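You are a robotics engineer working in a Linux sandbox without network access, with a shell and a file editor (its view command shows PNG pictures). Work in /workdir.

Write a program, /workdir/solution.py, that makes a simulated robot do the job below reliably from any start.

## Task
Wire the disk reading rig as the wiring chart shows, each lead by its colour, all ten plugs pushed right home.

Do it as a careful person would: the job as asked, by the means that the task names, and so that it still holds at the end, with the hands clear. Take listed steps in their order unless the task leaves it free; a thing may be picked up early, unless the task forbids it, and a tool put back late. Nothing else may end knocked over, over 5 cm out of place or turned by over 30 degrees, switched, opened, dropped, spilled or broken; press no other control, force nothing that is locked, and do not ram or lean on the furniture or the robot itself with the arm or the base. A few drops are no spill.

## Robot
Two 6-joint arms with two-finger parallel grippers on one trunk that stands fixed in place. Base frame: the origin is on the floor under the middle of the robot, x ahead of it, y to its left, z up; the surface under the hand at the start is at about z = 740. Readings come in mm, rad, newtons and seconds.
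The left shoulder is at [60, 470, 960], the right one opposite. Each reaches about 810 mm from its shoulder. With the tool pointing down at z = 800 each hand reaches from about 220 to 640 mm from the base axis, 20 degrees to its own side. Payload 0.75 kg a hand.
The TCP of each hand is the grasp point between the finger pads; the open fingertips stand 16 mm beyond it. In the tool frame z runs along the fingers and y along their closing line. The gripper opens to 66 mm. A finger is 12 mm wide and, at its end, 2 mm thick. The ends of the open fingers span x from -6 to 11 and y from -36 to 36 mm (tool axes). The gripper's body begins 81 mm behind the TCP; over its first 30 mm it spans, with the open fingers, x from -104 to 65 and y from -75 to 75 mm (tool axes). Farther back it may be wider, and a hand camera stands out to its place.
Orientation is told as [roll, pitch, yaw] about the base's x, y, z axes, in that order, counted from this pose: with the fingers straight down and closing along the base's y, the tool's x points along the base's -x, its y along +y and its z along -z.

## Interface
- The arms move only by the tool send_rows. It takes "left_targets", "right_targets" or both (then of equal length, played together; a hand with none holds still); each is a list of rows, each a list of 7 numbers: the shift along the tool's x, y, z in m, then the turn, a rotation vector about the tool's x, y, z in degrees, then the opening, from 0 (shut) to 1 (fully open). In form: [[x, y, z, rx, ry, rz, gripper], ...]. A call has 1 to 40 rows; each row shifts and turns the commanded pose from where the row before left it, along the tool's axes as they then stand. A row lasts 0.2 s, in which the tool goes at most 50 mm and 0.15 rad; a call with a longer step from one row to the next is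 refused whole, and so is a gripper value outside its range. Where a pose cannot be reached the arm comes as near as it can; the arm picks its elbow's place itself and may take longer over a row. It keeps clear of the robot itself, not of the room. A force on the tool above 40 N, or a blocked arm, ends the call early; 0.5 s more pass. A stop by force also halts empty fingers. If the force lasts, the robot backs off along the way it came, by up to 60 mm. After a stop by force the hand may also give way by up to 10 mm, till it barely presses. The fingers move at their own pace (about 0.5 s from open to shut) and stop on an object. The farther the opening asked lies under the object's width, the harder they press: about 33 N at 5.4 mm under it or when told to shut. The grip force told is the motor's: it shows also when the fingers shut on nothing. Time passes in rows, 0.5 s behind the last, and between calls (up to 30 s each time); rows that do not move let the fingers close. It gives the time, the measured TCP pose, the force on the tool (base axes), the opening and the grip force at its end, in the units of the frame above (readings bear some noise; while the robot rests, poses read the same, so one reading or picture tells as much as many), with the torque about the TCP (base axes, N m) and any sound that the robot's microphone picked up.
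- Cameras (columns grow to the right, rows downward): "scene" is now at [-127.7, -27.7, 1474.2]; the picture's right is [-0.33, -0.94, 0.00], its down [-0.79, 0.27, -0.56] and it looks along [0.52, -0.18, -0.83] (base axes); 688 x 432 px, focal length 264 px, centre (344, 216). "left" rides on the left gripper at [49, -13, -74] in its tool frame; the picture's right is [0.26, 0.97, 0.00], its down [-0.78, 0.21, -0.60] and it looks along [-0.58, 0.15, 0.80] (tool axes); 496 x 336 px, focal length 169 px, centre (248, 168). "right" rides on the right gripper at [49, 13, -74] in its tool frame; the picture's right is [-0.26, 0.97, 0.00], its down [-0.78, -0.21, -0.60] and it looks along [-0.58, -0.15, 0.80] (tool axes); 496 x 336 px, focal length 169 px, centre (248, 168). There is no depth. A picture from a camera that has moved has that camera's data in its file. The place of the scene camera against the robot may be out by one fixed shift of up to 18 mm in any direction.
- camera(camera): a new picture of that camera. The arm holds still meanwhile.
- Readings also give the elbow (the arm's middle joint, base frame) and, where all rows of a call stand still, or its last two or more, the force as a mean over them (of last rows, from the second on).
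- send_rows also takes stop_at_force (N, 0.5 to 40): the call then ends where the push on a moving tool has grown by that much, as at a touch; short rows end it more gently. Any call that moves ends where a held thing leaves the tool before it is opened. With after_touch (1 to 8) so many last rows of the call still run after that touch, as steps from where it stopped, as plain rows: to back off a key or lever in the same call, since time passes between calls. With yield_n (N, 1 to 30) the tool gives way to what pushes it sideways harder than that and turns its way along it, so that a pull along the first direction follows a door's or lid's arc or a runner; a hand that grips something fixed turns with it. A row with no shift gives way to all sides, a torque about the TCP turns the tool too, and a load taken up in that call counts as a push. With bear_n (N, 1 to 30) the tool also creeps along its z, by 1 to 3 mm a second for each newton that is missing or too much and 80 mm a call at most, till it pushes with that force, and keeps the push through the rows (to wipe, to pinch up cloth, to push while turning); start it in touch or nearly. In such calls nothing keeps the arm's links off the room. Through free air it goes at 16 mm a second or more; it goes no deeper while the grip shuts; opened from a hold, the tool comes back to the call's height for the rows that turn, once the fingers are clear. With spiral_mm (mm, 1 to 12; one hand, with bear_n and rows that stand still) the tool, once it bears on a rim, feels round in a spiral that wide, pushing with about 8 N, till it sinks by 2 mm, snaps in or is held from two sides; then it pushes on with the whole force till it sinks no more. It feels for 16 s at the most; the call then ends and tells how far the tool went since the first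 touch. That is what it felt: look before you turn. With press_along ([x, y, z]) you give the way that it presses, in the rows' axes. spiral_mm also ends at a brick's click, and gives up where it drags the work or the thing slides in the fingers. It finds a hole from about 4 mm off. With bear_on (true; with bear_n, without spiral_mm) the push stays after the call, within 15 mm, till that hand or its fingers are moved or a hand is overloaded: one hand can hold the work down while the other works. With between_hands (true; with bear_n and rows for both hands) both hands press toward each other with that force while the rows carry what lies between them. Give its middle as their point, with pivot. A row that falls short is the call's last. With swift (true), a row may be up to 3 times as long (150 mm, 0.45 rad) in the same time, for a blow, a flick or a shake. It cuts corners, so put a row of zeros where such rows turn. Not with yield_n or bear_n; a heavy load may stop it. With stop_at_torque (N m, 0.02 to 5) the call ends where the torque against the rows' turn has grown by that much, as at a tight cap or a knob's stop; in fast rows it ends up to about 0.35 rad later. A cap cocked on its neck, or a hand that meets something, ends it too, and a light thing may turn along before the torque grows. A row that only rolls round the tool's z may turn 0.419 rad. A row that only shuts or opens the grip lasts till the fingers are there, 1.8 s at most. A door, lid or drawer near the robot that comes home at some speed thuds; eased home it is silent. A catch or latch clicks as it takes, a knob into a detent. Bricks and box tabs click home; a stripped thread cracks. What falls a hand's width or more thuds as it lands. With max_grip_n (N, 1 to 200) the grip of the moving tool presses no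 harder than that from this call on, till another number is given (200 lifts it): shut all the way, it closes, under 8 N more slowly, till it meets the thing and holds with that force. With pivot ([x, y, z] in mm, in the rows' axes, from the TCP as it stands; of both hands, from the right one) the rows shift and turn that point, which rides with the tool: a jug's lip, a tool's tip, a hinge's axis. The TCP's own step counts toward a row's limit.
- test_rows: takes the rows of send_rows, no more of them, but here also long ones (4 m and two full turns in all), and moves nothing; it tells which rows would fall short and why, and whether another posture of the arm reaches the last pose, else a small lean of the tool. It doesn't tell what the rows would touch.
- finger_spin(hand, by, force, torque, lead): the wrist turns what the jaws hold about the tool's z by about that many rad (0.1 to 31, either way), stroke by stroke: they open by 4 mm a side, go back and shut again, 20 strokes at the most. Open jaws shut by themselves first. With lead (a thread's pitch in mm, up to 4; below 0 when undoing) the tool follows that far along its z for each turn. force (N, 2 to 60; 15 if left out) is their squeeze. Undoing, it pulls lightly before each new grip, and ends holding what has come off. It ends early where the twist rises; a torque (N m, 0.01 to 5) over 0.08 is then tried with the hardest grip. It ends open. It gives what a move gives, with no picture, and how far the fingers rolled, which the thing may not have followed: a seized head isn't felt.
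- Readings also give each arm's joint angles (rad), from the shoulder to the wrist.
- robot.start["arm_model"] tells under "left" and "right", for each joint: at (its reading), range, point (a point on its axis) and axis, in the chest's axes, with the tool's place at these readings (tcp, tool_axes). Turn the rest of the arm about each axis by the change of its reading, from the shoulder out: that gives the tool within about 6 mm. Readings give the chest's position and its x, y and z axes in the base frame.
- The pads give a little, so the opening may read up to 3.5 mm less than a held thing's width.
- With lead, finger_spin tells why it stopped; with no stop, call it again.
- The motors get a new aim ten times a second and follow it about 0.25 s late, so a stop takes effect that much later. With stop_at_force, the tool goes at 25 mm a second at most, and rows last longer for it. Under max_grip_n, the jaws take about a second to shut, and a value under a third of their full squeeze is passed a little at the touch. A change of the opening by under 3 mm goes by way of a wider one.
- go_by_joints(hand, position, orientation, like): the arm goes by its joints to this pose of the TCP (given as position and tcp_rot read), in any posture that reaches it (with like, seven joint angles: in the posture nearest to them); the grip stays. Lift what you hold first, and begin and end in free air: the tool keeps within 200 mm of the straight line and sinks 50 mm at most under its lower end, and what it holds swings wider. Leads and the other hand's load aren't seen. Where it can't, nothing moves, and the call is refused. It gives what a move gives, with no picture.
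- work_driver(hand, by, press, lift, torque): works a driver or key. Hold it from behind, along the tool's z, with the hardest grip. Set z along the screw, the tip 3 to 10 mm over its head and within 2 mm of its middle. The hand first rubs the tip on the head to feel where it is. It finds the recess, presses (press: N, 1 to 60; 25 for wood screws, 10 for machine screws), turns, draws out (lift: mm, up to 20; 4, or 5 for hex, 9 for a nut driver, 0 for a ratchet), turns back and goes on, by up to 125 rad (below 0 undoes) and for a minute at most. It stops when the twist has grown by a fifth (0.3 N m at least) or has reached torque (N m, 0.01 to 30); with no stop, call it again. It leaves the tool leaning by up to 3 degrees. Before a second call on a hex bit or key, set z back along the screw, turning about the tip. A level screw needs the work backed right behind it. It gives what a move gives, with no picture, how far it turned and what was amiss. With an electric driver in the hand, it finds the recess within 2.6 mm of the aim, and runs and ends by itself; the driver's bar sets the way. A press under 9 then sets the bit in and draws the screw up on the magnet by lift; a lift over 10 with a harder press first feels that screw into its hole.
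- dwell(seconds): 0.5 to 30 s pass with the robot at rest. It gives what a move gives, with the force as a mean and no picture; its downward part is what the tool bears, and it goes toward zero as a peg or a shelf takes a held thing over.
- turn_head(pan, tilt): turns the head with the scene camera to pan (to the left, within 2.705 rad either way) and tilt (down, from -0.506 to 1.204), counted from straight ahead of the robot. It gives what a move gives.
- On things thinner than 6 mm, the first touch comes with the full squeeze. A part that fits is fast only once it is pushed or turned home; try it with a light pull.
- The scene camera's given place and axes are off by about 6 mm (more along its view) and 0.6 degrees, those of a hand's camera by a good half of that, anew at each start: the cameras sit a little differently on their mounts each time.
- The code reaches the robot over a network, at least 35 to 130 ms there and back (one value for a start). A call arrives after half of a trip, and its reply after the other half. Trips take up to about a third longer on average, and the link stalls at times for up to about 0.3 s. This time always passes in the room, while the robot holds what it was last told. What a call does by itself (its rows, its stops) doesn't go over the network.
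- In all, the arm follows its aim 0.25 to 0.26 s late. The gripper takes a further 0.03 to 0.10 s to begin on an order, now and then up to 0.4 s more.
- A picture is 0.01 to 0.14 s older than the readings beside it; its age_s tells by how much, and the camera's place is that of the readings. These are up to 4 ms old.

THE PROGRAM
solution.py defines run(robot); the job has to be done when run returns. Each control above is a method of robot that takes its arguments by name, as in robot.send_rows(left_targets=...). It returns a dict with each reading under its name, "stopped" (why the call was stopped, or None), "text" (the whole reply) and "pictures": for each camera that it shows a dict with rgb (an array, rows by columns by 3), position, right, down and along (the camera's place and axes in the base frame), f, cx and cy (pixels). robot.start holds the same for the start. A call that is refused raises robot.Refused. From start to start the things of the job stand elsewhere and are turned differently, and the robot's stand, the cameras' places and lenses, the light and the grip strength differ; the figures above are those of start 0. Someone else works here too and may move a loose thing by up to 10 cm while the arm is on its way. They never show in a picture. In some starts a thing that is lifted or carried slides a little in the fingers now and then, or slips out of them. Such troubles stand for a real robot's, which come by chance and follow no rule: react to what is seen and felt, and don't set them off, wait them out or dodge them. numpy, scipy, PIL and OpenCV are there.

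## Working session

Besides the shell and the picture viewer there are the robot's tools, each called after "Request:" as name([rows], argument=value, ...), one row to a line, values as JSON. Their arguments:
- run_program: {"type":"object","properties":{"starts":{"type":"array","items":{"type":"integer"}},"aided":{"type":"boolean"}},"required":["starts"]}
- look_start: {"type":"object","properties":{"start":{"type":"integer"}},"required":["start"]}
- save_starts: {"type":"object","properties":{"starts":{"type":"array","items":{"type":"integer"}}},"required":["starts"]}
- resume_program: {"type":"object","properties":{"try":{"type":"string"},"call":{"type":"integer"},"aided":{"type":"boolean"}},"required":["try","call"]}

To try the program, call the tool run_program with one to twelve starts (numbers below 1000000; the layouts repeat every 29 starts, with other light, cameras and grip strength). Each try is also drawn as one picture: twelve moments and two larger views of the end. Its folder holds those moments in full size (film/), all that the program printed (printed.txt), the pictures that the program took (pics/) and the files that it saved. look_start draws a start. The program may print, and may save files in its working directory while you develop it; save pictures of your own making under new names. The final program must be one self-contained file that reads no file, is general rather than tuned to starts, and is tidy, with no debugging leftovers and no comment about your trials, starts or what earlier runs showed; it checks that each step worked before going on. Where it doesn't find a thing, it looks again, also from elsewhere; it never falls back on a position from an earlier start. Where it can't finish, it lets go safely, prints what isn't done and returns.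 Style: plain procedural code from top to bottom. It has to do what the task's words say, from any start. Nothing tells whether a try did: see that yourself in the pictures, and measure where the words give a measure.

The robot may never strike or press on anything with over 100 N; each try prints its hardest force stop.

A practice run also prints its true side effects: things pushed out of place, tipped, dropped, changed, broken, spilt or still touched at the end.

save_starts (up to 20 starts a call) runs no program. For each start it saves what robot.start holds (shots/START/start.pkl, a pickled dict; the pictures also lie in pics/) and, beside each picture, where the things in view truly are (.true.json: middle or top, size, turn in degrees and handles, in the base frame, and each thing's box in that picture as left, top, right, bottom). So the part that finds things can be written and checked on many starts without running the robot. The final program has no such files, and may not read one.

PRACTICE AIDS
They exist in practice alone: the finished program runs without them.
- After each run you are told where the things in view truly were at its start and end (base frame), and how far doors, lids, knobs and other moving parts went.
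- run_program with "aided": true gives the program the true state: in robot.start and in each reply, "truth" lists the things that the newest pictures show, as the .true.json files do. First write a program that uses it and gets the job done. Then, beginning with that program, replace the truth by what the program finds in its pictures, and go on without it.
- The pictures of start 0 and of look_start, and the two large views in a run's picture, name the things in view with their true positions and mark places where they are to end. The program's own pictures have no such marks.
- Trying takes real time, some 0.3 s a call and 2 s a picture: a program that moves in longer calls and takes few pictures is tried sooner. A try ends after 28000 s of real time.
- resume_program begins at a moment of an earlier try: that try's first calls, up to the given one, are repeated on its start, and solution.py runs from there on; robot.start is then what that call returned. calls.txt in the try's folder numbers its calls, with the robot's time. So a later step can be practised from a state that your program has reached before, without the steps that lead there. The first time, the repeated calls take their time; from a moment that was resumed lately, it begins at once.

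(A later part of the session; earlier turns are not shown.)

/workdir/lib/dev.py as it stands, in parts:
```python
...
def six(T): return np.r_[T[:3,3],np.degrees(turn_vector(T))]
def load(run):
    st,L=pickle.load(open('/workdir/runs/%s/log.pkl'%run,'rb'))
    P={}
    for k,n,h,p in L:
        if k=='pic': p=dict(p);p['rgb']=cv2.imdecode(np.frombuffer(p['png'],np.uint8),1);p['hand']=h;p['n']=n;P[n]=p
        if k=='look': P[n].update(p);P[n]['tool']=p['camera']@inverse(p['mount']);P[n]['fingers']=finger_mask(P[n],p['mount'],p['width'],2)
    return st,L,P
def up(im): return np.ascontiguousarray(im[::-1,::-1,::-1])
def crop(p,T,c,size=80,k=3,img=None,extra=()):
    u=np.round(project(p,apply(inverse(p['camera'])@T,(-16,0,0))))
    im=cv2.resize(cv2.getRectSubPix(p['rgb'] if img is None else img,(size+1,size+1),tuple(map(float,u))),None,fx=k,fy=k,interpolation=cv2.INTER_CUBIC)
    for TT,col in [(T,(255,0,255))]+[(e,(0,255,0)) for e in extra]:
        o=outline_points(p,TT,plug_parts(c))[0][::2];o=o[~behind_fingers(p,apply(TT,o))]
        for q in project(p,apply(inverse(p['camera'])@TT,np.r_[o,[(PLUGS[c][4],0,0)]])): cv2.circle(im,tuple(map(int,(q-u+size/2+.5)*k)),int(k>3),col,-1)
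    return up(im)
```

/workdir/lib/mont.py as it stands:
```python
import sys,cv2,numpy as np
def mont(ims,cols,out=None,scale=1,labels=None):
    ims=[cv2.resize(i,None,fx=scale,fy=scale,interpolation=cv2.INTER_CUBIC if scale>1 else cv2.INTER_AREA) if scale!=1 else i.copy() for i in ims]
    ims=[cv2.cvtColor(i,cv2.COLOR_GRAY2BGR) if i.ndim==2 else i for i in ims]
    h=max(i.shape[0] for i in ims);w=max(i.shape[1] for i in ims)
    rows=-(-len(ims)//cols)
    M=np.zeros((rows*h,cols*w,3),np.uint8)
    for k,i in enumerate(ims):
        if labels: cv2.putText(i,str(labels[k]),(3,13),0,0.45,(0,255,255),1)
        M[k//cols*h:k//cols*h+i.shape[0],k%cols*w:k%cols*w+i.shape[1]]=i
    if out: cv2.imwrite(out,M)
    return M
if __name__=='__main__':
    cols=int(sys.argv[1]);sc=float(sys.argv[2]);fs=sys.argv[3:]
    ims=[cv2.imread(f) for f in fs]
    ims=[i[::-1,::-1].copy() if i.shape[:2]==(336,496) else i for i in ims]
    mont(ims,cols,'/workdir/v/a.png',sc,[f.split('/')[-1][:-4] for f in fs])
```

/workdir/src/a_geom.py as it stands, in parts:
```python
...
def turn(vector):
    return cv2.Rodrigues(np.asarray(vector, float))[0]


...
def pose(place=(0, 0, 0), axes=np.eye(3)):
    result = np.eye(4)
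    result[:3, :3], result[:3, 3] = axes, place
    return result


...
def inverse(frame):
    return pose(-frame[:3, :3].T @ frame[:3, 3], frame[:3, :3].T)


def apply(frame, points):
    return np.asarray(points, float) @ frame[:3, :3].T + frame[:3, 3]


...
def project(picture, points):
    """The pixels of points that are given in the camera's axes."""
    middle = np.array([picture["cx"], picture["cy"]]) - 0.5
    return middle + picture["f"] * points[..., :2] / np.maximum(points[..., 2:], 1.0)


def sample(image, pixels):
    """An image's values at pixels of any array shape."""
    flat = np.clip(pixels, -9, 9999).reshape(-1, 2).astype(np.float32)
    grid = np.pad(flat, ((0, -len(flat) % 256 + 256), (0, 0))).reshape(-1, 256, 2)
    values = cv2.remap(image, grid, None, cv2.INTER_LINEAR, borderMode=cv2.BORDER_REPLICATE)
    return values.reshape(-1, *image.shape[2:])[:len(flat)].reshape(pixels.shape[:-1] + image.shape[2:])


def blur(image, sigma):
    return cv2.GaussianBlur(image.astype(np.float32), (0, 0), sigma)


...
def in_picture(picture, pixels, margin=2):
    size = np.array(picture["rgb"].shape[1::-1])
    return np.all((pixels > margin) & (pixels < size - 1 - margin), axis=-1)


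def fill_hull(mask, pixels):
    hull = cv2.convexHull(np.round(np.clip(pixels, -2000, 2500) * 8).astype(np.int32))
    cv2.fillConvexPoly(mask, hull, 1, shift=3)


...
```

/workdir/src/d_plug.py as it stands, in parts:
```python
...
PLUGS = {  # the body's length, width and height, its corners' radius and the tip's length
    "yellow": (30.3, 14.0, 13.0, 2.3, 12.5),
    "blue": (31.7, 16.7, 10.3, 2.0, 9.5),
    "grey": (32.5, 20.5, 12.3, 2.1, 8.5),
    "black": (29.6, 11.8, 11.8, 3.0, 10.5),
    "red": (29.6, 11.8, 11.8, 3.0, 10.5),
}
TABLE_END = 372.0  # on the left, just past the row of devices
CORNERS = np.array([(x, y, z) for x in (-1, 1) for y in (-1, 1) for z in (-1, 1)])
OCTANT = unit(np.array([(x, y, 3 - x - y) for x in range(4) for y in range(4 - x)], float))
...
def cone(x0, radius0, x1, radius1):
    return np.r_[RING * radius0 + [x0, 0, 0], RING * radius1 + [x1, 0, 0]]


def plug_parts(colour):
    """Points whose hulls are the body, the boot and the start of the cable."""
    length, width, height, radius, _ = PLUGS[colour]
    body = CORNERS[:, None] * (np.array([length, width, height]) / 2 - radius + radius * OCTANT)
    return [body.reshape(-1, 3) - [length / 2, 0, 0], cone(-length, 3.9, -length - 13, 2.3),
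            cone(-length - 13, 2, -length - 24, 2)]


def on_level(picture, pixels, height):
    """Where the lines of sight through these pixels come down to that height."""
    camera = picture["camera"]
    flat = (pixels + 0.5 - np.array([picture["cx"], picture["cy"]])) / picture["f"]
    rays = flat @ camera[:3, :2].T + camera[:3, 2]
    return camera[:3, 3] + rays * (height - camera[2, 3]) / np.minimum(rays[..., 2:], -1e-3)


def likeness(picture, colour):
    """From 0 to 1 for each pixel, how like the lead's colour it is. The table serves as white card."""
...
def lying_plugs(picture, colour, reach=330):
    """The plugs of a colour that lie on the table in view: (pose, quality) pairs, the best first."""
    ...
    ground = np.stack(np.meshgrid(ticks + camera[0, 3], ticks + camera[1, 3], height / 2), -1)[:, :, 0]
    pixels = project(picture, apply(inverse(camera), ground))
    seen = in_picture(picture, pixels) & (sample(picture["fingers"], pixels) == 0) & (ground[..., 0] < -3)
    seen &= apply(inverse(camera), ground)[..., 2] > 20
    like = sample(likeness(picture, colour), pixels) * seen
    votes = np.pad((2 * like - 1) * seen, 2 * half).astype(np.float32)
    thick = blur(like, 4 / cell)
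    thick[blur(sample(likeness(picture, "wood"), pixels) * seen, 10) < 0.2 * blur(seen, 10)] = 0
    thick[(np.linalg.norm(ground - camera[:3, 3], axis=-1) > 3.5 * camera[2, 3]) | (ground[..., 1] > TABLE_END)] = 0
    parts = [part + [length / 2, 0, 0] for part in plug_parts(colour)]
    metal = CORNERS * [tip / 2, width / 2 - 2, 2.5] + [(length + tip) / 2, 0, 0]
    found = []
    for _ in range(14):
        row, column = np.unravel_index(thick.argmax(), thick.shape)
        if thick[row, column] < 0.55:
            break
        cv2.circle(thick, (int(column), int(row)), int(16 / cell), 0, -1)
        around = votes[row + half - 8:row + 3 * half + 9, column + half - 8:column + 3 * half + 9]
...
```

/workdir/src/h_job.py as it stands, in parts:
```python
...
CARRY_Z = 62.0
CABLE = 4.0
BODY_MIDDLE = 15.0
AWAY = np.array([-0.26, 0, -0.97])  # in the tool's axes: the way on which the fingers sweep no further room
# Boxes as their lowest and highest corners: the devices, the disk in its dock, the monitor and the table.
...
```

Request:
run_program(starts=[1,18,9])

```text
start 1: the program ran to its end; ended at 358 s after 264 calls; force stops 0; side effects: none; picture: runs/010_start1/film.png
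truly, at the start (base frame, mm): yellow network lead middle [280.0, 178.0, 743.0]; yellow network plug middle [364.0, 244.0, 746.0], turned -66.0 degrees; yellow network plug middle [385.0, 196.0, 746.0], turned -66.0 degrees; blue data lead middle [347.0, 90.0, 743.0]; blue data plug middle [444.0, 130.0, 745.0], turned -82.0 degrees; blue data plug middle [451.0, 79.0, 745.0], turned -82.0 degrees; grey video lead middle [347.0, -59.0, 743.0]; grey video plug middle [434.0, -1.0, 746.0], turned -71.0 degrees; grey video plug middle [451.0, -50.0, 746.0], turned -71.0 degrees; black power lead middle [287.0, -171.0, 743.0]; black power plug middle [384.0, -132.0, 746.0], turned -79.0 degrees; black power plug middle [392.0, -183.0, 746.0], turned -84.0 degrees; red power lead middle [297.0, -274.0, 743.0]; red power plug middle [397.0, -249.0, 746.0], turned -87.0 degrees; red power plug middle [400.0, -301.0, 746.0], turned -93.0 degrees; wiring chart middle [753.0, 1.0, 906.0], turned -92.0 degrees
truly, at the end (base frame, mm): yellow network lead middle [395.0, 169.0, 765.0]; yellow network plug middle [489.0, 268.0, 780.0], turned -90.0 degrees; yellow network plug middle [488.0, 70.0, 780.0], turned -90.0 degrees; blue data lead middle [387.0, 88.0, 760.0]; blue data plug middle [486.0, 144.0, 780.0], turned -90.0 degrees; blue data plug middle [485.0, 32.0, 780.0], turned -90.0 degrees; grey video lead middle [386.0, -110.0, 762.0]; grey video plug middle [485.0, -51.0, 780.0], turned -90.0 degrees; grey video plug middle [486.0, -168.0, 780.0], turned -90.0 degrees; black power lead middle [393.0, -188.0, 764.0]; black power plug middle [487.0, -97.0, 780.0], turned -90.0 degrees; black power plug middle [487.0, -278.0, 780.0], turned -90.0 degrees; red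 power lead middle [387.0, -264.0, 761.0]; red power plug middle [487.0, -218.0, 780.0], turned -90.0 degrees; red power plug middle [487.0, -312.0, 780.0], turned -90.0 degrees
All ten plugs are home.

start 18: the program ran to its end; ended at 823 s after 594 calls; force stops 0; side effects: none; picture: runs/010_start18/film.png
truly, at the start (base frame, mm): yellow network lead middle [372.0, 306.0, 743.0]; yellow network plug middle [478.0, 322.0, 746.0], turned -95.0 degrees; yellow network plug middle [473.0, 270.0, 746.0], turned -95.0 degrees; blue data lead middle [373.0, 145.0, 744.0]; blue data plug middle [466.0, 201.0, 745.0], turned -74.0 degrees; blue data plug middle [473.0, 150.0, 745.0], turned -72.0 degrees; grey video lead middle [385.0, 118.0, 743.0]; grey video plug middle [489.0, 99.0, 746.0], turned -114.0 degrees; grey video plug middle [467.0, 52.0, 746.0], turned -115.0 degrees; black power lead middle [349.0, -38.0, 745.0]; black power plug middle [436.0, 2.0, 746.0], turned -89.0 degrees; black power plug middle [437.0, -50.0, 746.0], turned -89.0 degrees; red power lead middle [273.0, -109.0, 740.0]; red power plug middle [368.0, -64.0, 746.0], turned -79.0 degrees; red power plug middle [378.0, -115.0, 746.0], turned -79.0 degrees
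truly, at the end (base frame, mm): yellow network lead middle [446.0, 268.0, 764.0]; yellow network plug middle [539.0, 368.0, 780.0], turned -90.0 degrees; yellow network plug middle [539.0, 170.0, 780.0], turned -90.0 degrees; blue data lead middle [437.0, 188.0, 760.0]; blue data plug middle [536.0, 244.0, 780.0], turned -90.0 degrees; blue data plug middle [536.0, 132.0, 780.0], turned -90.0 degrees; grey video lead middle [441.0, -31.0, 772.0]; grey video plug middle [534.0, 48.0, 780.0], turned -87.0 degrees; grey video plug middle [535.0, -68.0, 780.0], turned -90.0 degrees; black power lead middle [446.0, -56.0, 755.0]; black power plug middle [537.0, 3.0, 780.0], turned -90.0 degrees; black power plug middle [518.0, -157.0, 746.0], turned -156.0 degrees; red power lead middle [437.0, -165.0, 762.0]; red power plug middle [537.0, -118.0, 780.0], turned -90.0 degrees; red power plug middle [537.0, -212.0, 780.0], turned -90.0 degrees; pink t-shirt middle [427.0, -608.0, 765.0], its own corners (two of the hem, then the upper outer ends) [[364.0, -588.0, 742.0], [393.0, -676.0, 741.0], [423.0, -702.0, 741.0], [385.0, -528.0, 741.0]], the middle of its top edge [527.0, -627.0, 742.0], 20% lying open
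Not done: black plug in supply 19 V

start 9: the program ran to its end; ended at 1237 s after 808 calls; force stops 0; side effects: none; picture: runs/010_start9/film.png
truly, at the start (base frame, mm): yellow network lead middle [262.0, 276.0, 743.0]; yellow network plug middle [365.0, 306.0, 746.0], turned -88.0 degrees; yellow network plug middle [367.0, 254.0, 746.0], turned -88.0 degrees; blue data lead middle [276.0, 129.0, 743.0]; blue data plug middle [375.0, 164.0, 745.0], turned -85.0 degrees; blue data plug middle [380.0, 112.0, 745.0], turned -85.0 degrees; grey video lead middle [355.0, 128.0, 747.0]; grey video plug middle [461.0, 112.0, 746.0], turned -113.0 degrees; grey video plug middle [440.0, 64.0, 746.0], turned -113.0 degrees; black power lead middle [355.0, -4.0, 743.0]; black power plug middle [457.0, 24.0, 746.0], turned -89.0 degrees; black power plug middle [458.0, -28.0, 746.0], turned -89.0 degrees; red power lead middle [346.0, -245.0, 743.0]; red power plug middle [451.0, -245.0, 746.0], turned -104.0 degrees; red power plug middle [438.0, -295.0, 746.0], turned -104.0 degrees
truly, at the end (base frame, mm): yellow network lead middle [395.0, 219.0, 765.0]; yellow network plug middle [489.0, 318.0, 780.0], turned -90.0 degrees; yellow network plug middle [489.0, 120.0, 780.0], turned -90.0 degrees; blue data lead middle [387.0, 138.0, 761.0]; blue data plug middle [485.0, 194.0, 780.0], turned -90.0 degrees; blue data plug middle [485.0, 82.0, 780.0], turned -90.0 degrees; grey video lead middle [431.0, -123.0, 812.0]; grey video plug middle [374.0, -142.0, 753.0], turned -174.0 degrees; grey video plug middle [485.0, -118.0, 780.0], turned -90.0 degrees; black power lead middle [393.0, -139.0, 762.0]; black power plug middle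 [487.0, -47.0, 780.0], turned -88.0 degrees; black power plug middle [487.0, -228.0, 780.0], turned -90.0 degrees; red power lead middle [387.0, -217.0, 761.0]; red power plug middle [487.0, -168.0, 780.0], turned -90.0 degrees; red power plug middle [487.0, -262.0, 780.0], turned -90.0 degrees; pink t-shirt middle [377.0, -656.0, 768.0], its own corners (two of the hem, then the upper outer ends) [[314.0, -638.0, 742.0], [343.0, -725.0, 742.0], [373.0, -752.0, 741.0], [333.0, -574.0, 741.0]], the middle of its top edge [477.0, -677.0, 742.0], 20% lying open
Not done: grey plug in computer VIDEO
```

```bash
cd /workdir && cat > tr.sh <<'E'
#!/bin/bash
# notable lines of traces
for r in "$@"; do echo "== $r"; grep -E 'FAILED|NONE|MOVE|SLID|NOSNAP|REPRESS|pop|thud|left the|out of reach|limit|real ' runs/$r/trace.txt | cut -c1-${W:-150} | awk '{k=$0; sub(/^[^]]*\]/,"",k); if(k!=p)print; p=k}' | head -${N:-25}; done
E
cat > seg.sh <<'E'
#!/bin/bash
awk -v a=$2 -v b=$3 '{n=substr($1,2)+0; if(n>=a&&n<=b)print}' runs/$1/trace.txt | grep -vE "${4:-  look|lying_plugs}" | cut -c1-${W:-170}
E
chmod +x tr.sh seg.sh; ./tr.sh 010_start1 010_start18 010_start9
```

```text
== 010_start1
[264 358s] real 608 cpu 54
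== 010_start18
[34 51s] grip red FAILED width 25.30 (1.00, 0.27) q [ 2.3 -1. 0.3]
[59 90s] grip red FAILED width 2.90 (0.95, 0.53) q [2.5 1.8 0.3]
[74 109s] choose_move red MOVE [-168.7 -145.6 11.3] R tilt 16 back 49 [-135. -235.6 0. ]
[83 122s] settle FAILED [-0.1 -1.3 3. ] -> [0.7 0.1 2.5]
[83 122s] grip red FAILED width 26.90 (1.00, 1.00) q [ 1.7 -0.4 0.6]
[126 183s] check_hold FAILED  [9.6 9.7 9.7 9.8 9.2 9.6]
[126 183s] plug_in screen 12 V FAILED
[133 192s] choose_move black MOVE [ -5.4 -254.6 -55.7] NONE
[178 256s] push computer 19 V from [-0.6 -0.8 -0.7] to [-7.8 7. -8.2] [-22.8 -11.7 -2.3] 11.00 NOSNAP
[180 259s] reach FAILED R [-58. -82. 51.8 -0.1 -43.8 0.2] [20.3 14.5 13.4] [-3.5 -6.1 0.3] 11.00
[180 259s] plug_in computer 19 V FAILED
[232 337s] choose_grip black NONE
[232 337s] choose_move black MOVE [ -22.9 -238.4 -56.7] L tilt 48 back 60 [ -70. -178.4 -20. ]
[237 347s] travel FAILED L [ -58.9 -191.3 15.8 -22.5 -43.9 -51. ] None
[237 347s] settle FAILED [-2.3 11.2 0.3] -> [-2.3 11.2 0.3]
[237 347s] grip black FAILED width 25.60 (1.00, 0.69) q [0.9 0.2 0.2]
[244 359s] choose_grip black NONE
[244 359s] choose_move black MOVE [ -24. -244.4 -60.4] L tilt 48 back 60 [ -70. -259.4 -45. ]
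[253 376s] travel FAILED L [ -56.3 -194. 15.6 -24.2 -43.6 -54.6] None
[253 376s] settle FAILED [-2.5 10.4 0.1] -> [-2.5 10.4 0.1]
[253 376s] grip black FAILED width 25.60 (1.00, 0.65) q [0.9 0.3 0.3]
[260 388s] choose_grip black NONE
[260 388s] choose_move black MOVE [ -23.8 -251.6 -63.8] NONE
[290 435s] choose_grip grey NONE
[290 435s] choose_move grey MOVE [-51.6 -51.2 -5.4] L tilt 24 back 15 [ -70. -111.2 0. ]
== 010_start9
[123 180s] plug_in computer VIDEO FAILED
[157 233s] choose_grip grey NONE
[157 233s] choose_move grey MOVE [-49.9 18.4 59.5] R tilt 24 back 62 [-70. 33.4 20. ]
[170 255s] settle FAILED [ 1. -0. 4.5] -> [1.8 1.7 3. ]
[170 255s] grip grey FAILED width 34.90 (1.00, 0.71) q [1.4 0.1 0.5]
[174 261s] choose_grip grey NONE
[174 261s] choose_move grey MOVE [-47.5 20.3 62.8] R tilt 24 back 62 [-70. 35.3 20. ]
[183 278s]   REPLY heard: pop
[196 296s] reach FAILED R [-85.8 26.9 20.5 7.5 -26.5 30.8] [2.8 4.7 8.9] [ 4. 6.7 11. ] 35.00
[196 296s] grip grey FAILED width 35.00 (1.00, 0.70) q [ 1. -0.4 0.7]
[200 300s] choose_grip grey NONE
[200 300s] choose_move grey MOVE [-46.9 -1.5 -16.2] L tilt 24 back 15 [-90. -16.5 0. ]
[242 381s] push screen VIDEO from [-2.3 0.9 -0.4] to [-7.5 2.6 -5.5] [-4.4 1.4 1.1] 19.70 NOSNAP
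[304 479s] push dock DATA from [-1.4 -0.7 0.3] to [-6.8 1.4 9.8] [-12.3 0.9 -5.5] 15.80 NOSNAP
[412 615s] grip grey FAILED width 42.80 (1.00, 0.30) q [ 1.1 -0.4 1.3]
[420 627s] grip grey FAILED width 37.70 (1.00, 0.29) q [ 1.1 -0.4 1.3]
[423 631s] choose_move grey MOVE [ -91.1 -126.8 -54.5] R tilt 24 back 52 [ -90. -156.8 0. ]
[426 640s] grip grey FAILED width 42.80 (1.00, 0.33) q [ 1. -0.4 1.4]
[435 653s] grip grey FAILED width 42.80 (1.00, 0.32) q [ 1.1 -0.4 1.3]
[443 666s] grip grey FAILED width 37.70 (1.00, 0.29) q [ 1.1 -0.4 1.3]
[446 671s] choose_move grey MOVE [ -92.4 -124.4 -54.8] L tilt 24 back 52 [ -90. -169.4 -45. ]
[460 693s] grip grey FAILED width 13.30 (1.00, 0.35) q [1.1 0.1 0.7]
[473 716s] grip grey FAILED width 42.80 (1.00, 0.31) q [ 1. -0.4 1.4]
[482 732s] grip grey FAILED width 37.70 (1.00, 0.14) q [1.5 0.4 0.9]
[485 738s] choose_move grey MOVE [-108.6 -99.8 116.8] NONE
```

```bash
cd /workdir && ./seg.sh 010_start18 12 262 | grep -v -e 'settle  ' -e 'first touch'; python3 - <<'E'
exec(open('lib/dev.py').read())
st,L,P=load('010_start18')
ns=[n for n in P if n in(34,56,57,58,80,81,126,130,131,132,133,232)]
mont([up(P[n]['rgb']) for n in ns][:9],3,'v/a.png',labels=ns)
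E
```

```text
[12 19s] find_rig [573.2 81. 740. 0. 0. 0. ] 0.89
[22 30s]   UNLOCATED R [-126.4 -621.7 142.2 0.6 -16.5 0.2] jump [-0. -0.1 0.1 -0.2 0.1 0. ]
[24 33s]   UNLOCATED R [-117.8 -810.5 135.1 0.9 -15.5 -0.2] jump [-0. -0. 0. -0. 0. 0.]
[26 35s]   UNLOCATED R [-177.6 -789.3 139.7 0.3 -16.1 -0.2] jump [-0. -0. 0. -0. 0. 0.]
[26 35s] survey red 2 ([-175.9 -771.8 -70.3], [ -89. -826.2 -129.7]) pic22 
[26 35s] choose_grip red R tilt 21 back 15 [-175.9 -771.8 -70.3] screen 12 V
[28 42s] in_socket screen 12 V empty (1.00, 0.00)
[32 49s]   UNLOCATED R [-183. -748.7 42.1 -12.8 -18. -69.7] jump [ 0.2 0. -0.1 -0. -0.1 -0.1]
[34 51s]   UNLOCATED R [-177.7 -753.3 23. -11.1 -19.3 -60.7] jump [ 0. 0. -0. -0. -0. -0.]
[34 51s] grip red FAILED width 25.30 (1.00, 0.27) q [ 2.3 -1. 0.3]
[38 58s]   UNLOCATED R [-129.6 -827.1 137. 0.1 -15.9 -0.2] jump [ 0. 0. -0. -0. -0. -0.]
[40 60s]   UNLOCATED R [-177.8 -791.1 139.9 0.2 -16. -0.2] jump [ 0. 0. -0. -0. -0. -0.]
[42 62s]   UNLOCATED R [-112. -634. 142.5 -0.6 -15.7 0.1] jump [ 0. 0. -0. -0. -0. -0.]
[44 64s]   UNLOCATED R [-127.8 -618.5 138.3 -0.1 -16.2 -0.1] jump [ 0. 0. -0. -0. -0. -0.]
[46 67s]   UNLOCATED R [-109.8 -776.9 137.8 0.4 -15.8 -0.2] jump [ 0. 0. -0. -0. -0. -0.]
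[48 69s]   UNLOCATED R [-106.4 -732.9 139.1 0. -16.2 0.4] jump [ 0. 0. -0. -0. -0. -0.]
[50 71s]   UNLOCATED R [-215.4 -768.2 141. 0.1 -16.5 -0. ] jump [ 0. 0. -0. -0. -0. -0.]
[50 71s] survey red 2 ([-175.2 -591. 38.4], [ -94. -819.9 -138.9]) pic44 
[50 71s] choose_grip red R tilt 27 back 15 [-175.2 -591. 38.4] screen 12 V
[52 78s] in_socket screen 12 V empty (1.00, 0.00)
[55 85s]   UNLOCATED R [-202.3 -604.5 40.7 10. -25.4 37.6] jump [ 0. 0.1 -0.1 -0. -0. -0.1]
[57 86s]   UNLOCATED R [-188.8 -596.6 21.7 7.6 -26.5 31.1] jump [ 0. 0. -0. -0. -0. -0.]
[59 90s] grip red FAILED width 2.90 (0.95, 0.53) q [2.5 1.8 0.3]
[64 97s]   UNLOCATED R [-136.4 -818.6 135.7 0.4 -15.7 -0.1] jump [ 0. 0. -0. -0. -0. -0.]
[66 99s]   UNLOCATED R [-178.7 -790.1 140.4 0.5 -15.8 -0.2] jump [ 0. 0. -0. -0. -0. -0.]
[68 101s]   UNLOCATED R [-110. -635. 140.4 -0.5 -15.7 0.1] jump [ 0. 0. -0. -0. -0. -0.]
[70 103s]   UNLOCATED R [-128.2 -618.2 139.4 -0.1 -16.3 -0.6] jump [ 0. 0. -0. -0. -0. -0.]
[74 109s] survey red 2 ([-168.7 -145.6 11.3], [-158.3 -197. 11.4]) pic74 
[74 109s] choose_grip red R tilt 21 back 15 [-158.3 -197. 11.4] supply 12 V
[74 109s] choose_move red MOVE [-168.7 -145.6 11.3] R tilt 16 back 49 [-135. -235.6 0. ]
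[80 119s]   FORCE R [-5.7 -5.2 12.8]
[81 120s]   FORCE R [-4.7 -3.7 13.2]
[82 121s]   FORCE R [-6.9 -9.3 10.8]
[83 122s] settle FAILED [-0.1 -1.3 3. ] -> [0.7 0.1 2.5]
[83 122s] grip red FAILED width 26.90 (1.00, 1.00) q [ 1.7 -0.4 0.6]
[87 125s] survey red 2 ([-168.5 -146.5 11.6], [-158.5 -197.7 11.2]) pic87 
[87 125s] choose_grip red R tilt 21 back 15 [-158.5 -197.7 11.2] supply 12 V
[89 130s] in_socket supply 12 V empty (1.00, 0.00)
[99 140s] grip red [-1. 0. -1.4 0. 0.3 0. ] width 11.00 (1.00, 0.99) q [ 1.8 -0.6 0.5]
[104 147s] check_hold [ 0.8 -0.5 1.9 0.2 -0.5 -0.3]  [9.4 9.2 9.1 9.3 9.1 9.3]
[107 153s] push supply 12 V from [-0.7 -0. -0.4] to [ 2. -0.2 -1.1] [-4.3 -1.9 8.2] 11.00 
[107 153s] plug_in supply 12 V OK
[110 156s] in_socket supply 12 V [ 1.2 -0.2 0. 0.1 -0. -0.7] (1.00, 0.99)
[112 158s] survey red 1 ([-169.9 -138.7 77.5]) pic112 
[112 158s] choose_grip red R tilt 27 back 15 [-169.9 -138.7 77.5] screen 12 V
[114 162s] in_socket screen 12 V empty (1.00, 0.00)
[119 170s]   UNLOCATED R [-175.2 -156.3 22.2 17.4 -22.7 73.4] jump [-0. 0. 0. -0.1 -0. 0. ]
[121 174s] grip red [-1.6 0. -0.9 0. 0.2 0. ] width 11.40 (1.00, 0.81) q [1.8 0.6 0.4]
[126 183s] check_hold FAILED  [9.6 9.7 9.7 9.8 9.2 9.6]
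[126 183s] plug_in screen 12 V FAILED
[129 186s] in_socket screen 12 V empty (1.00, 0.00)
[131 188s] survey red 1 ([ -14.8 -179.5 22.1]) pic131 
[131 188s] choose_grip red R tilt 30 back 15 [ -14.8 -179.5 22.1] screen 12 V
[133 192s] in_socket screen 12 V empty (1.00, 0.00)
[133 192s] choose_move black MOVE [ -5.4 -254.6 -55.7] NONE
[143 205s] grip red [-1.2 0. -0.3 0. 0.1 0. ] width 11.00 (1.00, 0.99) q [ 1.5 -0.5 0.4]
[148 211s] check_hold [-0.8 -0.2 0.2 0.1 0.1 0. ]  [9.3 9.1 9. 9.1 8.9 9.1]
[151 217s] push screen 12 V from [-1.7 -0.6 -0.1] to [ 0.9 -0. -0.2] [-3.8 -3.6 3.6] 11.00 
[151 217s] plug_in screen 12 V OK
[154 220s] in_socket screen 12 V [ 0.8 -0.3 -0.1 -0. 0.3 -0.5] (1.00, 0.94)
[160 225s] survey black 2 ([-95.5 -75.8 40.8], [ -5.6 -254.2 -55.7]) pic156 
[160 225s] choose_grip black R tilt 42 back 15 [-95.5 -75.8 40.8] computer 19 V
[162 230s] in_socket computer 19 V empty (1.00, 0.00)
[169 240s] grip black [-0.8 0. -0.7 0. 0. 0. ] width 11.00 (1.00, 0.77) q [ 1.6 -1.3 0.2]
[174 247s] check_hold [ 0.3 -0. 1. 0.1 1.8 -0.2]  [5.8 6.8 6.2 4.6 6.2 5.7]
[178 256s] push computer 19 V from [-0.6 -0.8 -0.7] to [-7.8 7. -8.2] [-22.8 -11.7 -2.3] 11.00 NOSNAP
[180 259s] reach FAILED R [-58. -82. 51.8 -0.1 -43.8 0.2] [20.3 14.5 13.4] [-3.5 -6.1 0.3] 11.00
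[180 259s] plug_in computer 19 V FAILED
[184 267s] set_down True
[187 270s] in_socket computer 19 V empty (0.30, 0.00)
[198 286s] survey black 2 ([-92.5 -72.9 39.2], [ -18.5 -242.8 -48.7]) pic192 
[198 286s] choose_grip black R tilt 42 back 15 [-92.5 -72.9 39.2] computer 19 V
[204 298s] in_socket computer 19 V empty (1.00, 0.02)
[211 308s] grip black [-0.5 0. 0.7 0. 0.1 0. ] width 11.00 (1.00, 0.89) q [ 1.5 -1.2 0.2]
[216 316s] check_hold [ 1.2 -0.2 0.8 -0. 0. -0.1]  [5.9 5.8 6.3 5.2 5.8 5.4]
[219 321s] push computer 19 V from [-2.4 -0. -1.7] to [ 2.4 0.2 -0.6] [-3.9 -2.8 5.2] 11.00 
[219 321s] plug_in computer 19 V OK
[222 324s] in_socket computer 19 V [ 2. -0.7 -0.2 -0.1 0.4 -1.7] (1.00, 0.80)
[232 337s] survey black 1 ([ -22.9 -238.4 -56.7]) pic232 
[232 337s] choose_grip black NONE
[232 337s] choose_move black MOVE [ -22.9 -238.4 -56.7] L tilt 48 back 60 [ -70. -178.4 -20. ]
[237 347s]   UNLOCATED L [ -60.9 -179.9 16.1 -23.1 -43.6 -52.7] jump [-0. -0.1 0. 0.1 -0. 0.1]
[237 347s] travel FAILED L [ -58.9 -191.3 15.8 -22.5 -43.9 -51. ] None
[237 347s] travel FAILED L [ -58.9 -191.3 15.8 -22.5 -43.9 -51. ] None
[237 347s] travel FAILED L [ -58.9 -191.3 15.8 -22.5 -43.9 -51. ] None
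[237 347s] travel FAILED L [ -58.9 -191.3 15.8 -22.5 -43.9 -51. ] None
[237 347s] settle FAILED [-2.3 11.2 0.3] -> [-2.3 11.2 0.3]
[237 347s] grip black FAILED width 25.60 (1.00, 0.69) q [0.9 0.2 0.2]
[244 359s] survey black 1 ([ -24. -244.4 -60.4]) pic244 
[244 359s] choose_grip black NONE
[244 359s] choose_move black MOVE [ -24. -244.4 -60.4] L tilt 48 back 60 [ -70. -259.4 -45. ]
[253 376s] travel FAILED L [ -56.3 -194. 15.6 -24.2 -43.6 -54.6] None
[253 376s] travel FAILED L [ -56.3 -194. 15.6 -24.2 -43.6 -54.6] None
[253 376s] travel FAILED L [ -56.3 -194. 15.6 -24.2 -43.6 -54.6] None
[253 376s] travel FAILED L [ -56.3 -194. 15.6 -24.2 -43.6 -54.6] None
[253 376s] settle FAILED [-2.5 10.4 0.1] -> [-2.5 10.4 0.1]
[253 376s] grip black FAILED width 25.60 (1.00, 0.65) q [0.9 0.3 0.3]
[260 388s] survey black 1 ([ -23.8 -251.6 -63.8]) pic260 
[260 388s] choose_grip black NONE
[260 388s] choose_move black MOVE [ -23.8 -251.6 -63.8] NONE
```

View /workdir/v/a.png

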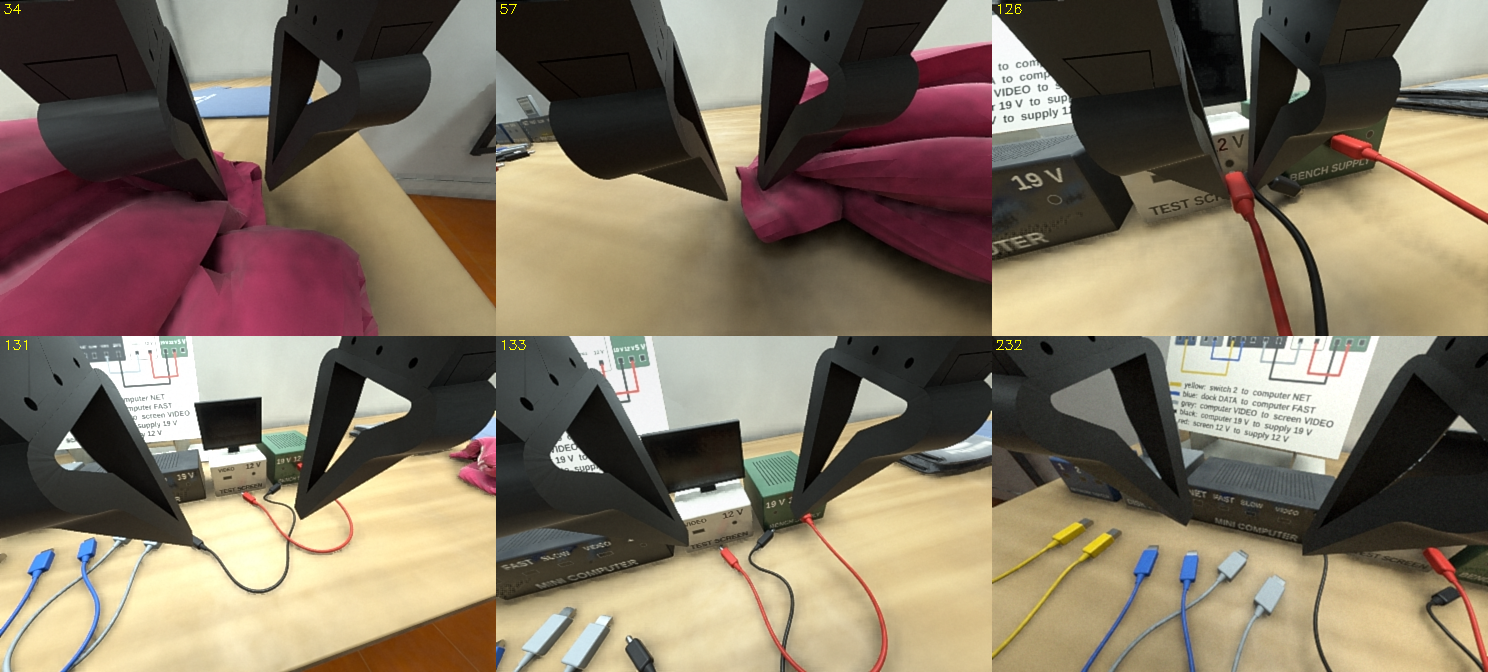

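```bash
cd /workdir && ./seg.sh 010_start9 106 250 | grep -v -e 'settle  ' -e 'heard: snap' -e empty; ./seg.sh 010_start9 302 312; ./seg.sh 010_start18 176 180;  python3 - <<'E'
exec(open('lib/dev.py').read())
st,L,P=load('010_start9')
ns=sorted({min(P,key=lambda n:abs(n-k)) for k in (108,123,128,157,174,190,200,252,406)})
mont([up(P[n]['rgb']) for n in ns][:9],3,'v/a.png',labels=ns)
E
```

```text
[109 158s] survey grey 2 ([-19.6 73.7 -18.8], [-41.5 23.7 -22.2]) pic109 
[109 158s] choose_grip grey L tilt 24 back 15 [-19.6 73.7 -18.8] computer VIDEO
[118 174s] grip grey [ 0.1 0. 0.4 0. -0.1 0. ] width 19.90 (1.00, 0.90) q [ 1.6 -0.4 0.6]
[123 180s] check_hold [ 0.1 0.3 1. 0.3 -0.8 -0.2]  [9.9 9.4 9.8 9.5 7.9 9.7]
[123 180s] plug_in computer VIDEO FAILED
[129 190s]   FORCE L [-1.7 2.3 14.2]
[129 190s] set_down True
[135 196s] survey grey 2 ([-54.3 84.5 0.6], [-49.4 13.7 -7.3]) pic135 
[135 196s] choose_grip grey L tilt 24 back 15 [-54.3 84.5 0.6] computer VIDEO
[140 206s]   UNLOCATED L [-77.8 82.8 46.2 0.2 -24.2 0.9] jump [ 0.1 0.3 0.1 0.1 -0. -0. ]
[144 211s] grip grey [ 0.2 0. -0.2 0. 0.1 0. ] width 19.70 (1.00, 0.82) q [ 1.6 -0.5 0.7]
[149 217s] check_hold [-0.2 0.5 0.6 -0.4 0.7 0.1]  [9.6 9.7 9.7 9.8 9.7 9.6]
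[152 227s] push computer VIDEO from [-0.8 -0.5 -0. ] to [ 1.8 -1. -1.2] [-6.9 11.1 -3.2] 19.90 
[152 227s] plug_in computer VIDEO OK
[155 231s] in_socket computer VIDEO [ 0.4 -0.5 0.1 -0.3 0.2 -0.7] (1.00, 0.95)
[157 233s] survey grey 1 ([-49.9 18.4 59.5]) pic157 
[157 233s] choose_grip grey NONE
[157 233s] choose_move grey MOVE [-49.9 18.4 59.5] R tilt 24 back 62 [-70. 33.4 20. ]
[170 255s] settle FAILED [ 1. -0. 4.5] -> [1.8 1.7 3. ]
[170 255s] grip grey FAILED width 34.90 (1.00, 0.71) q [1.4 0.1 0.5]
[174 261s] survey grey 1 ([-47.5 20.3 62.8]) pic174 
[174 261s] choose_grip grey NONE
[174 261s] choose_move grey MOVE [-47.5 20.3 62.8] R tilt 24 back 62 [-70. 35.3 20. ]
[181 274s] grip grey [ 0. 0. -0.2 0. 0.1 0. ] width 2.70 (1.00, 0.77) q [1.3 0.1 0.5]
[183 278s]   REPLY heard: pop
[184 279s] set_down True
[189 285s] survey grey 1 ([-63. 39.6 30.5]) pic189 
[189 285s] choose_grip grey R tilt 27 back 15 [-63. 39.6 30.5] screen VIDEO
[196 296s] reach FAILED R [-85.8 26.9 20.5 7.5 -26.5 30.8] [2.8 4.7 8.9] [ 4. 6.7 11. ] 35.00
[196 296s] grip grey FAILED width 35.00 (1.00, 0.70) q [ 1. -0.4 0.7]
[200 300s] survey grey 1 ([-46.9 -1.5 -16.2]) pic200 
[200 300s] choose_grip grey NONE
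[200 300s] choose_move grey MOVE [-46.9 -1.5 -16.2] L tilt 24 back 15 [-90. -16.5 0. ]
[211 320s] grip grey [ 0.5 0. -0.6 0. 0.3 0. ] width 19.90 (1.00, 0.71) q [ 1.3 -0.4 0.8]
[215 326s] set_down True
[220 332s] survey grey 1 ([-74.9 45. 42.5]) pic220 
[220 332s] choose_grip grey R tilt 27 back 15 [-74.9 45. 42.5] screen VIDEO
[234 354s] grip grey [ 0.6 0. 0.4 0. -0.3 0. ] width 19.90 (1.00, 0.78) q [ 1.1 -0.2 0.6]
[239 361s] check_hold [-1.1 -0.3 0.6 0.3 -0.3 -0.6]  [9.3 9.3 9.2 9.2 6.5 9.3]
[242 381s]   REPLY the right tool went since the first touch: [0.2, -0.1, -3.5]
[242 381s] push screen VIDEO from [-2.3 0.9 -0.4] to [-7.5 2.6 -5.5] [-4.4 1.4 1.1] 19.70 NOSNAP
[245 384s] check_hold [-0.2 -0. 0.1 0.1 0. -0.1]  [9. 9.1 9.2 9. 7.8 9.5]
[250 392s] push screen VIDEO from [-0.7 1. 1.9] to [ 0.9 0.3 -0. ] [-4. -2.8 5.5] 19.70 
[250 392s] plug_in screen VIDEO OK
[303 462s] settle  [ 0.4 -2.9 0.6] -> [ 0.1 -0.6 0.8]
[304 479s]   REPLY the left tool went since the first touch: [1.7, 5.0, 5.4]
[304 479s] push dock DATA from [-1.4 -0.7 0.3] to [-6.8 1.4 9.8] [-12.3 0.9 -5.5] 15.80 NOSNAP
[308 483s] check_hold [-1.1 0.1 -1.8 -0.1 6.9 0.2]  [8.6 9.8 9.8 9.8 9.5 9.9]
[310 486s] settle  [ 0.3 -0.4 0.6] -> [ 0.3 -0.4 0.6]
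[311 491s]   REPLY the left tool went since the first touch: [6.0, 0.0, 0.0] | heard: snap | stopped in row 2 (left hand): sank
[311 491s] push dock DATA from [-1.2 -0.5 2.1] to [ 0.9 -0.3 0.2] [-4.7 0.8 5.1] 15.80 
[311 491s] plug_in dock DATA OK
[177 251s] settle  [ 1.1 -1.5 0.8] -> [ 0.9 -0.7 -0. ]
[178 256s]   REPLY the right tool went since the first touch: [1.0, 0.9, -4.7]
[178 256s] push computer 19 V from [-0.6 -0.8 -0.7] to [-7.8 7. -8.2] [-22.8 -11.7 -2.3] 11.00 NOSNAP
[180 259s] reach FAILED R [-58. -82. 51.8 -0.1 -43.8 0.2] [20.3 14.5 13.4] [-3.5 -6.1 0.3] 11.00
[180 259s] plug_in computer 19 V FAILED
```

View /workdir/v/a.png

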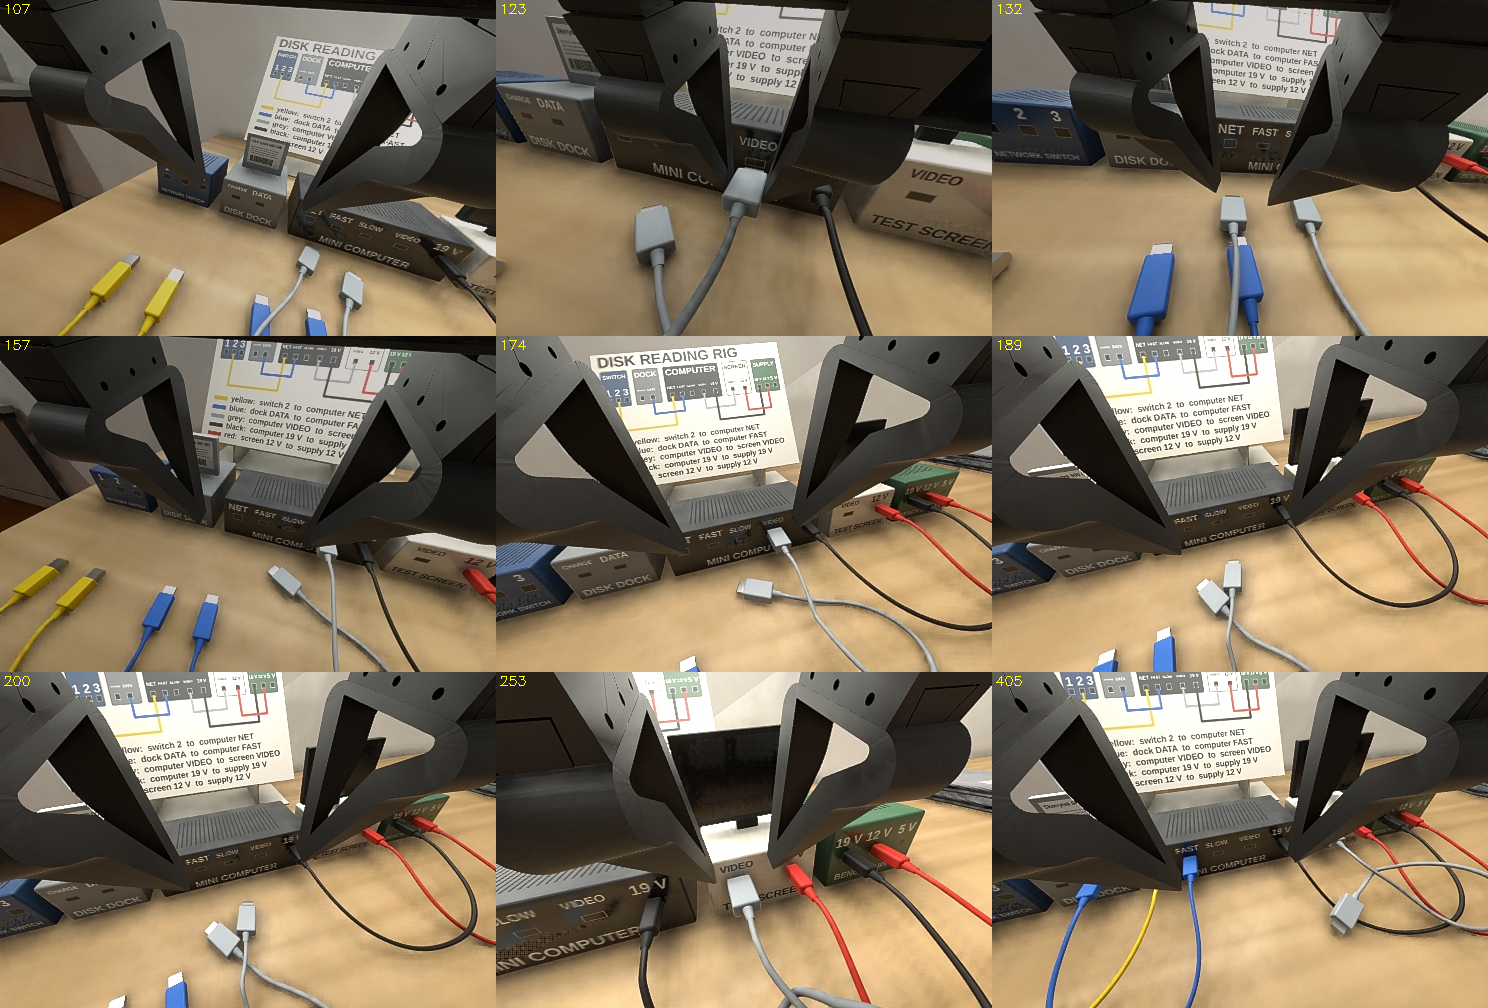

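```bash
cd /workdir && python3 - <<'E'
s=open('src/d_plug.py').read()
s=s.replace('''TABLE_END = 372.0  # on the left, just past the row of devices
''','''CABLE = 4.0
LEAD_AREA = np.array([(-330, -450), (-3, 372)])  # the corners of the table's part in front of the devices
''')
s=s.replace('''    thick[(np.linalg.norm(ground - camera[:3, 3], axis=-1) > 3.5 * camera[2, 3]) | (ground[..., 1] > TABLE_END)] = 0
''','''    thick[np.linalg.norm(ground - camera[:3, 3], axis=-1) > 3.5 * camera[2, 3]] = 0
    thick[np.any((ground[..., :2] < LEAD_AREA[0]) | (ground[..., :2] > LEAD_AREA[1]), axis=-1)] = 0
''')
s+='''def seen_at(picture, image, points, unseen):
    """An image's values at points over the table, or the given value where the picture doesn't show the table."""
    pixels = project(picture, apply(inverse(picture["camera"]), points))
    seen = in_picture(picture, pixels) & (sample(picture["fingers"], pixels) == 0)
    return np.where(seen & (on_level(picture, pixels, 0)[..., 0] < -6), sample(image, pixels), unseen)


def follow_cable(picture, colour, plug):
    """Poses 6 mm apart along a lying plug's cable, each with its x pointing toward the plug."""
    like = blur(likeness(picture, colour), 1)
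    links = [plug @ pose((-PLUGS[colour][0] - 13, 0, 0))]
    for k in range(15):
        ahead = [(-x, 0, max(2.5, 6 - k) - plug[2, 3]) for x in (4, 6, 8, 11)]
        bends = [(links[-1] @ pose(axes=turn((0, 0, bend))), bend ** 2 / 3) for bend in np.linspace(-0.6, 0.6, 25)]
        scores = [seen_at(picture, like, apply(link, ahead), 0).mean() - cost for link, cost in bends]
        if max(scores) < 0.3:
            break
        links.append(bends[np.argmax(scores)][0] @ pose((-6, 0, 0)))
    return links[1:]


def clutter_map(picture, colour, plug):
    """From 0 to 1 for each pixel, whether it shows something other than the table, this plug and its cable."""
    _, width, height, _, tip = PLUGS[colour]
    parts = [apply(plug, part) for part in plug_parts(colour)[:2] + [CORNERS * [tip, width / 2 - 1, height / 2 - 1]]]
    parts += [apply(link, cone(7, 2.5, -1, 2.5) + [0, 0, max(2.5, 6 - k) - plug[2, 3]])
              for k, link in enumerate(follow_cable(picture, colour, plug))]
    own = np.zeros(picture["fingers"].shape, np.uint8)
    for part in parts:
        fill_hull(own, project(picture, apply(inverse(picture["camera"]), part)))
    leads = np.max([likeness(picture, other) for other in PLUGS], axis=0)
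    return np.clip(3 * leads - 1, 0, 1) * (1 - cv2.dilate(own, np.ones((3, 3), np.uint8), iterations=2))


def clutter_in(picture, clutter, frame, first, last, half_width):
    """How many square mm of a patch of the table, given in that frame, have something on or over them."""
    patch = [(x, y, 0) for x in np.arange(first, last, 1.5) for y in np.arange(-half_width, half_width, 1.5)]
    spots = apply(frame, patch) * [1, 1, 0]
    return 2.25 * max(seen_at(picture, clutter, spots + [0, 0, z], 0.03).sum() for z in (3, 12))


'''
open('src/d_plug.py','w').write(s)
E
cat > t.py <<'E'
exec(open('lib/dev.py').read())
ims=[];lab=[]
for run,ns in (('010_start18',((87,'red'),(112,'red'),(133,'black'),(290,'grey'))),('010_start9',((109,'grey'),(135,'blue'),(174,'grey'),(200,'grey'))),('009_start5',((251,'grey'),))):
    st,L,P=load(run)
    for n,c in ns:
        p=P[n];pl=lying_plugs(p,c)[:2]
        for T,q in pl[:1] if n not in (87,135,290) else pl:
            cm=clutter_map(p,c,T);im=p['rgb'].copy();im[cm>.5]=im[cm>.5]//2+np.uint8([0,120,0]);W=PLUGS[c][1]
            links=follow_cable(p,c,T)
            for k,l in enumerate(links): cv2.circle(im,tuple(np.round(project(p,apply(inverse(p['camera']),[*l[:2,3],max(2.5,6-k)]))).astype(int).tolist()),0,(255,0,255))
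            print(run,n,c,six(T)[[0,1,5]].round(),[[round(clutter_in(p,cm,T,-b-8,PLUGS[c][4],W/2+m+3)) for m in (7,4)] for b in (11,15,20)],[round(clutter_in(p,cm,l,-9,9,12)) for l in links])
            ims.append(crop(p,T@pose((-15,0,0)),c,150,2,img=im) if 0 else up(cv2.resize(cv2.getRectSubPix(im,(150,150),tuple(map(float,project(p,apply(inverse(p['camera'])@T,(-40,0,0)))))),None,fx=2.2,fy=2.2,interpolation=cv2.INTER_NEAREST)));lab.append('%d %s'%(n,c))
mont(ims,4,'v/a.png',labels=lab)
A=[]
for run in ('010_start1','009_start8','009_start5'):
    st,L,P=load(run)
    for e in L:
        if e[0]=='f:lying_plugs':
            p=P[e[3][0][0]];c=e[3][0][1]
            for T,q in e[3][1]:
                if q>.5 and abs(T[1,3]-p['camera'][1,3])<70: A.append('%s%d'%(c[:3],clutter_in(p,clutter_map(p,c,T),T,-23,PLUGS[c][4],PLUGS[c][1]/2+10)))
print(*A)
E
python3 t.py
```

```text
010_start18 87 red [-158. -198.   11.] [[13, 1], [20, 4], [28, 5]] [0, 0, 0, 0, 0, 0, 0, 0, 1, 4, 6, 7, 16, 45, 96]
010_start18 87 red [-169. -147.   12.] [[6, 4], [6, 4], [6, 4]] [30, 33, 23, 15, 9]
010_start18 112 red [-170. -139.   78.] [[20, 17], [20, 17], [20, 17]] [10, 12, 10, 0, 0, 0, 0, 0, 0, 0, 0, 0, 0, 9, 28]
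010_start18 133 black [-95. -76.  40.] [[1, 1], [3, 1], [5, 3]] []
010_start18 290 grey [-52. -51.  -5.] [[84, 30], [76, 25], [84, 30]] [0, 0, 0, 3, 11]
010_start9 109 grey [-42.  24. -22.] [[0, 0], [0, 0], [0, 0]] [0, 0, 0, 0, 0, 0, 2, 7, 9, 13]
010_start9 135 blue [-111.  130.    5.] [[0, 0], [0, 0], [0, 0]] [8, 17]
010_start9 135 blue [-106.   80.    6.] [[0, 0], [0, 0], [3, 3]] [6]
010_start9 174 grey [-48.  20.  63.] [[0, 0], [0, 0], [0, 0]] [0, 18, 62, 62, 60, 19, 0, 0, 0, 0, 0, 0, 0, 17, 54]
010_start9 200 grey [-47.  -2. -16.] [[0, 0], [0, 0], [0, 0]] [114, 89, 75, 37, 13, 4, 11]
009_start5 251 grey [-35. -26.  25.] [[55, 44], [47, 39], [55, 44]] [0, 0, 6, 20, 27, 24, 11, 1, 0, 0, 0, 0, 1, 5]
red0 red0 red0 red0 red0 red0 red0 red0 red0 bla0 bla0 bla0 bla0 bla0 bla0 gre0 bla0 bla0 gre0 gre0 gre0 gre0 gre0 gre0 gre0 blu0 blu0 blu0 blu0 blu0 blu0 blu0 yel0 yel0 yel0 yel0 red0 red0 red0 bla0 bla0 bla0 bla0 gre22 blu0 blu0 yel0 yel0 yel0 red0 red0 red0 bla0 bla0 bla0 bla0 bla0 bla141 gre0 gre11 gre47 blu0 blu0 yel0 yel0
```

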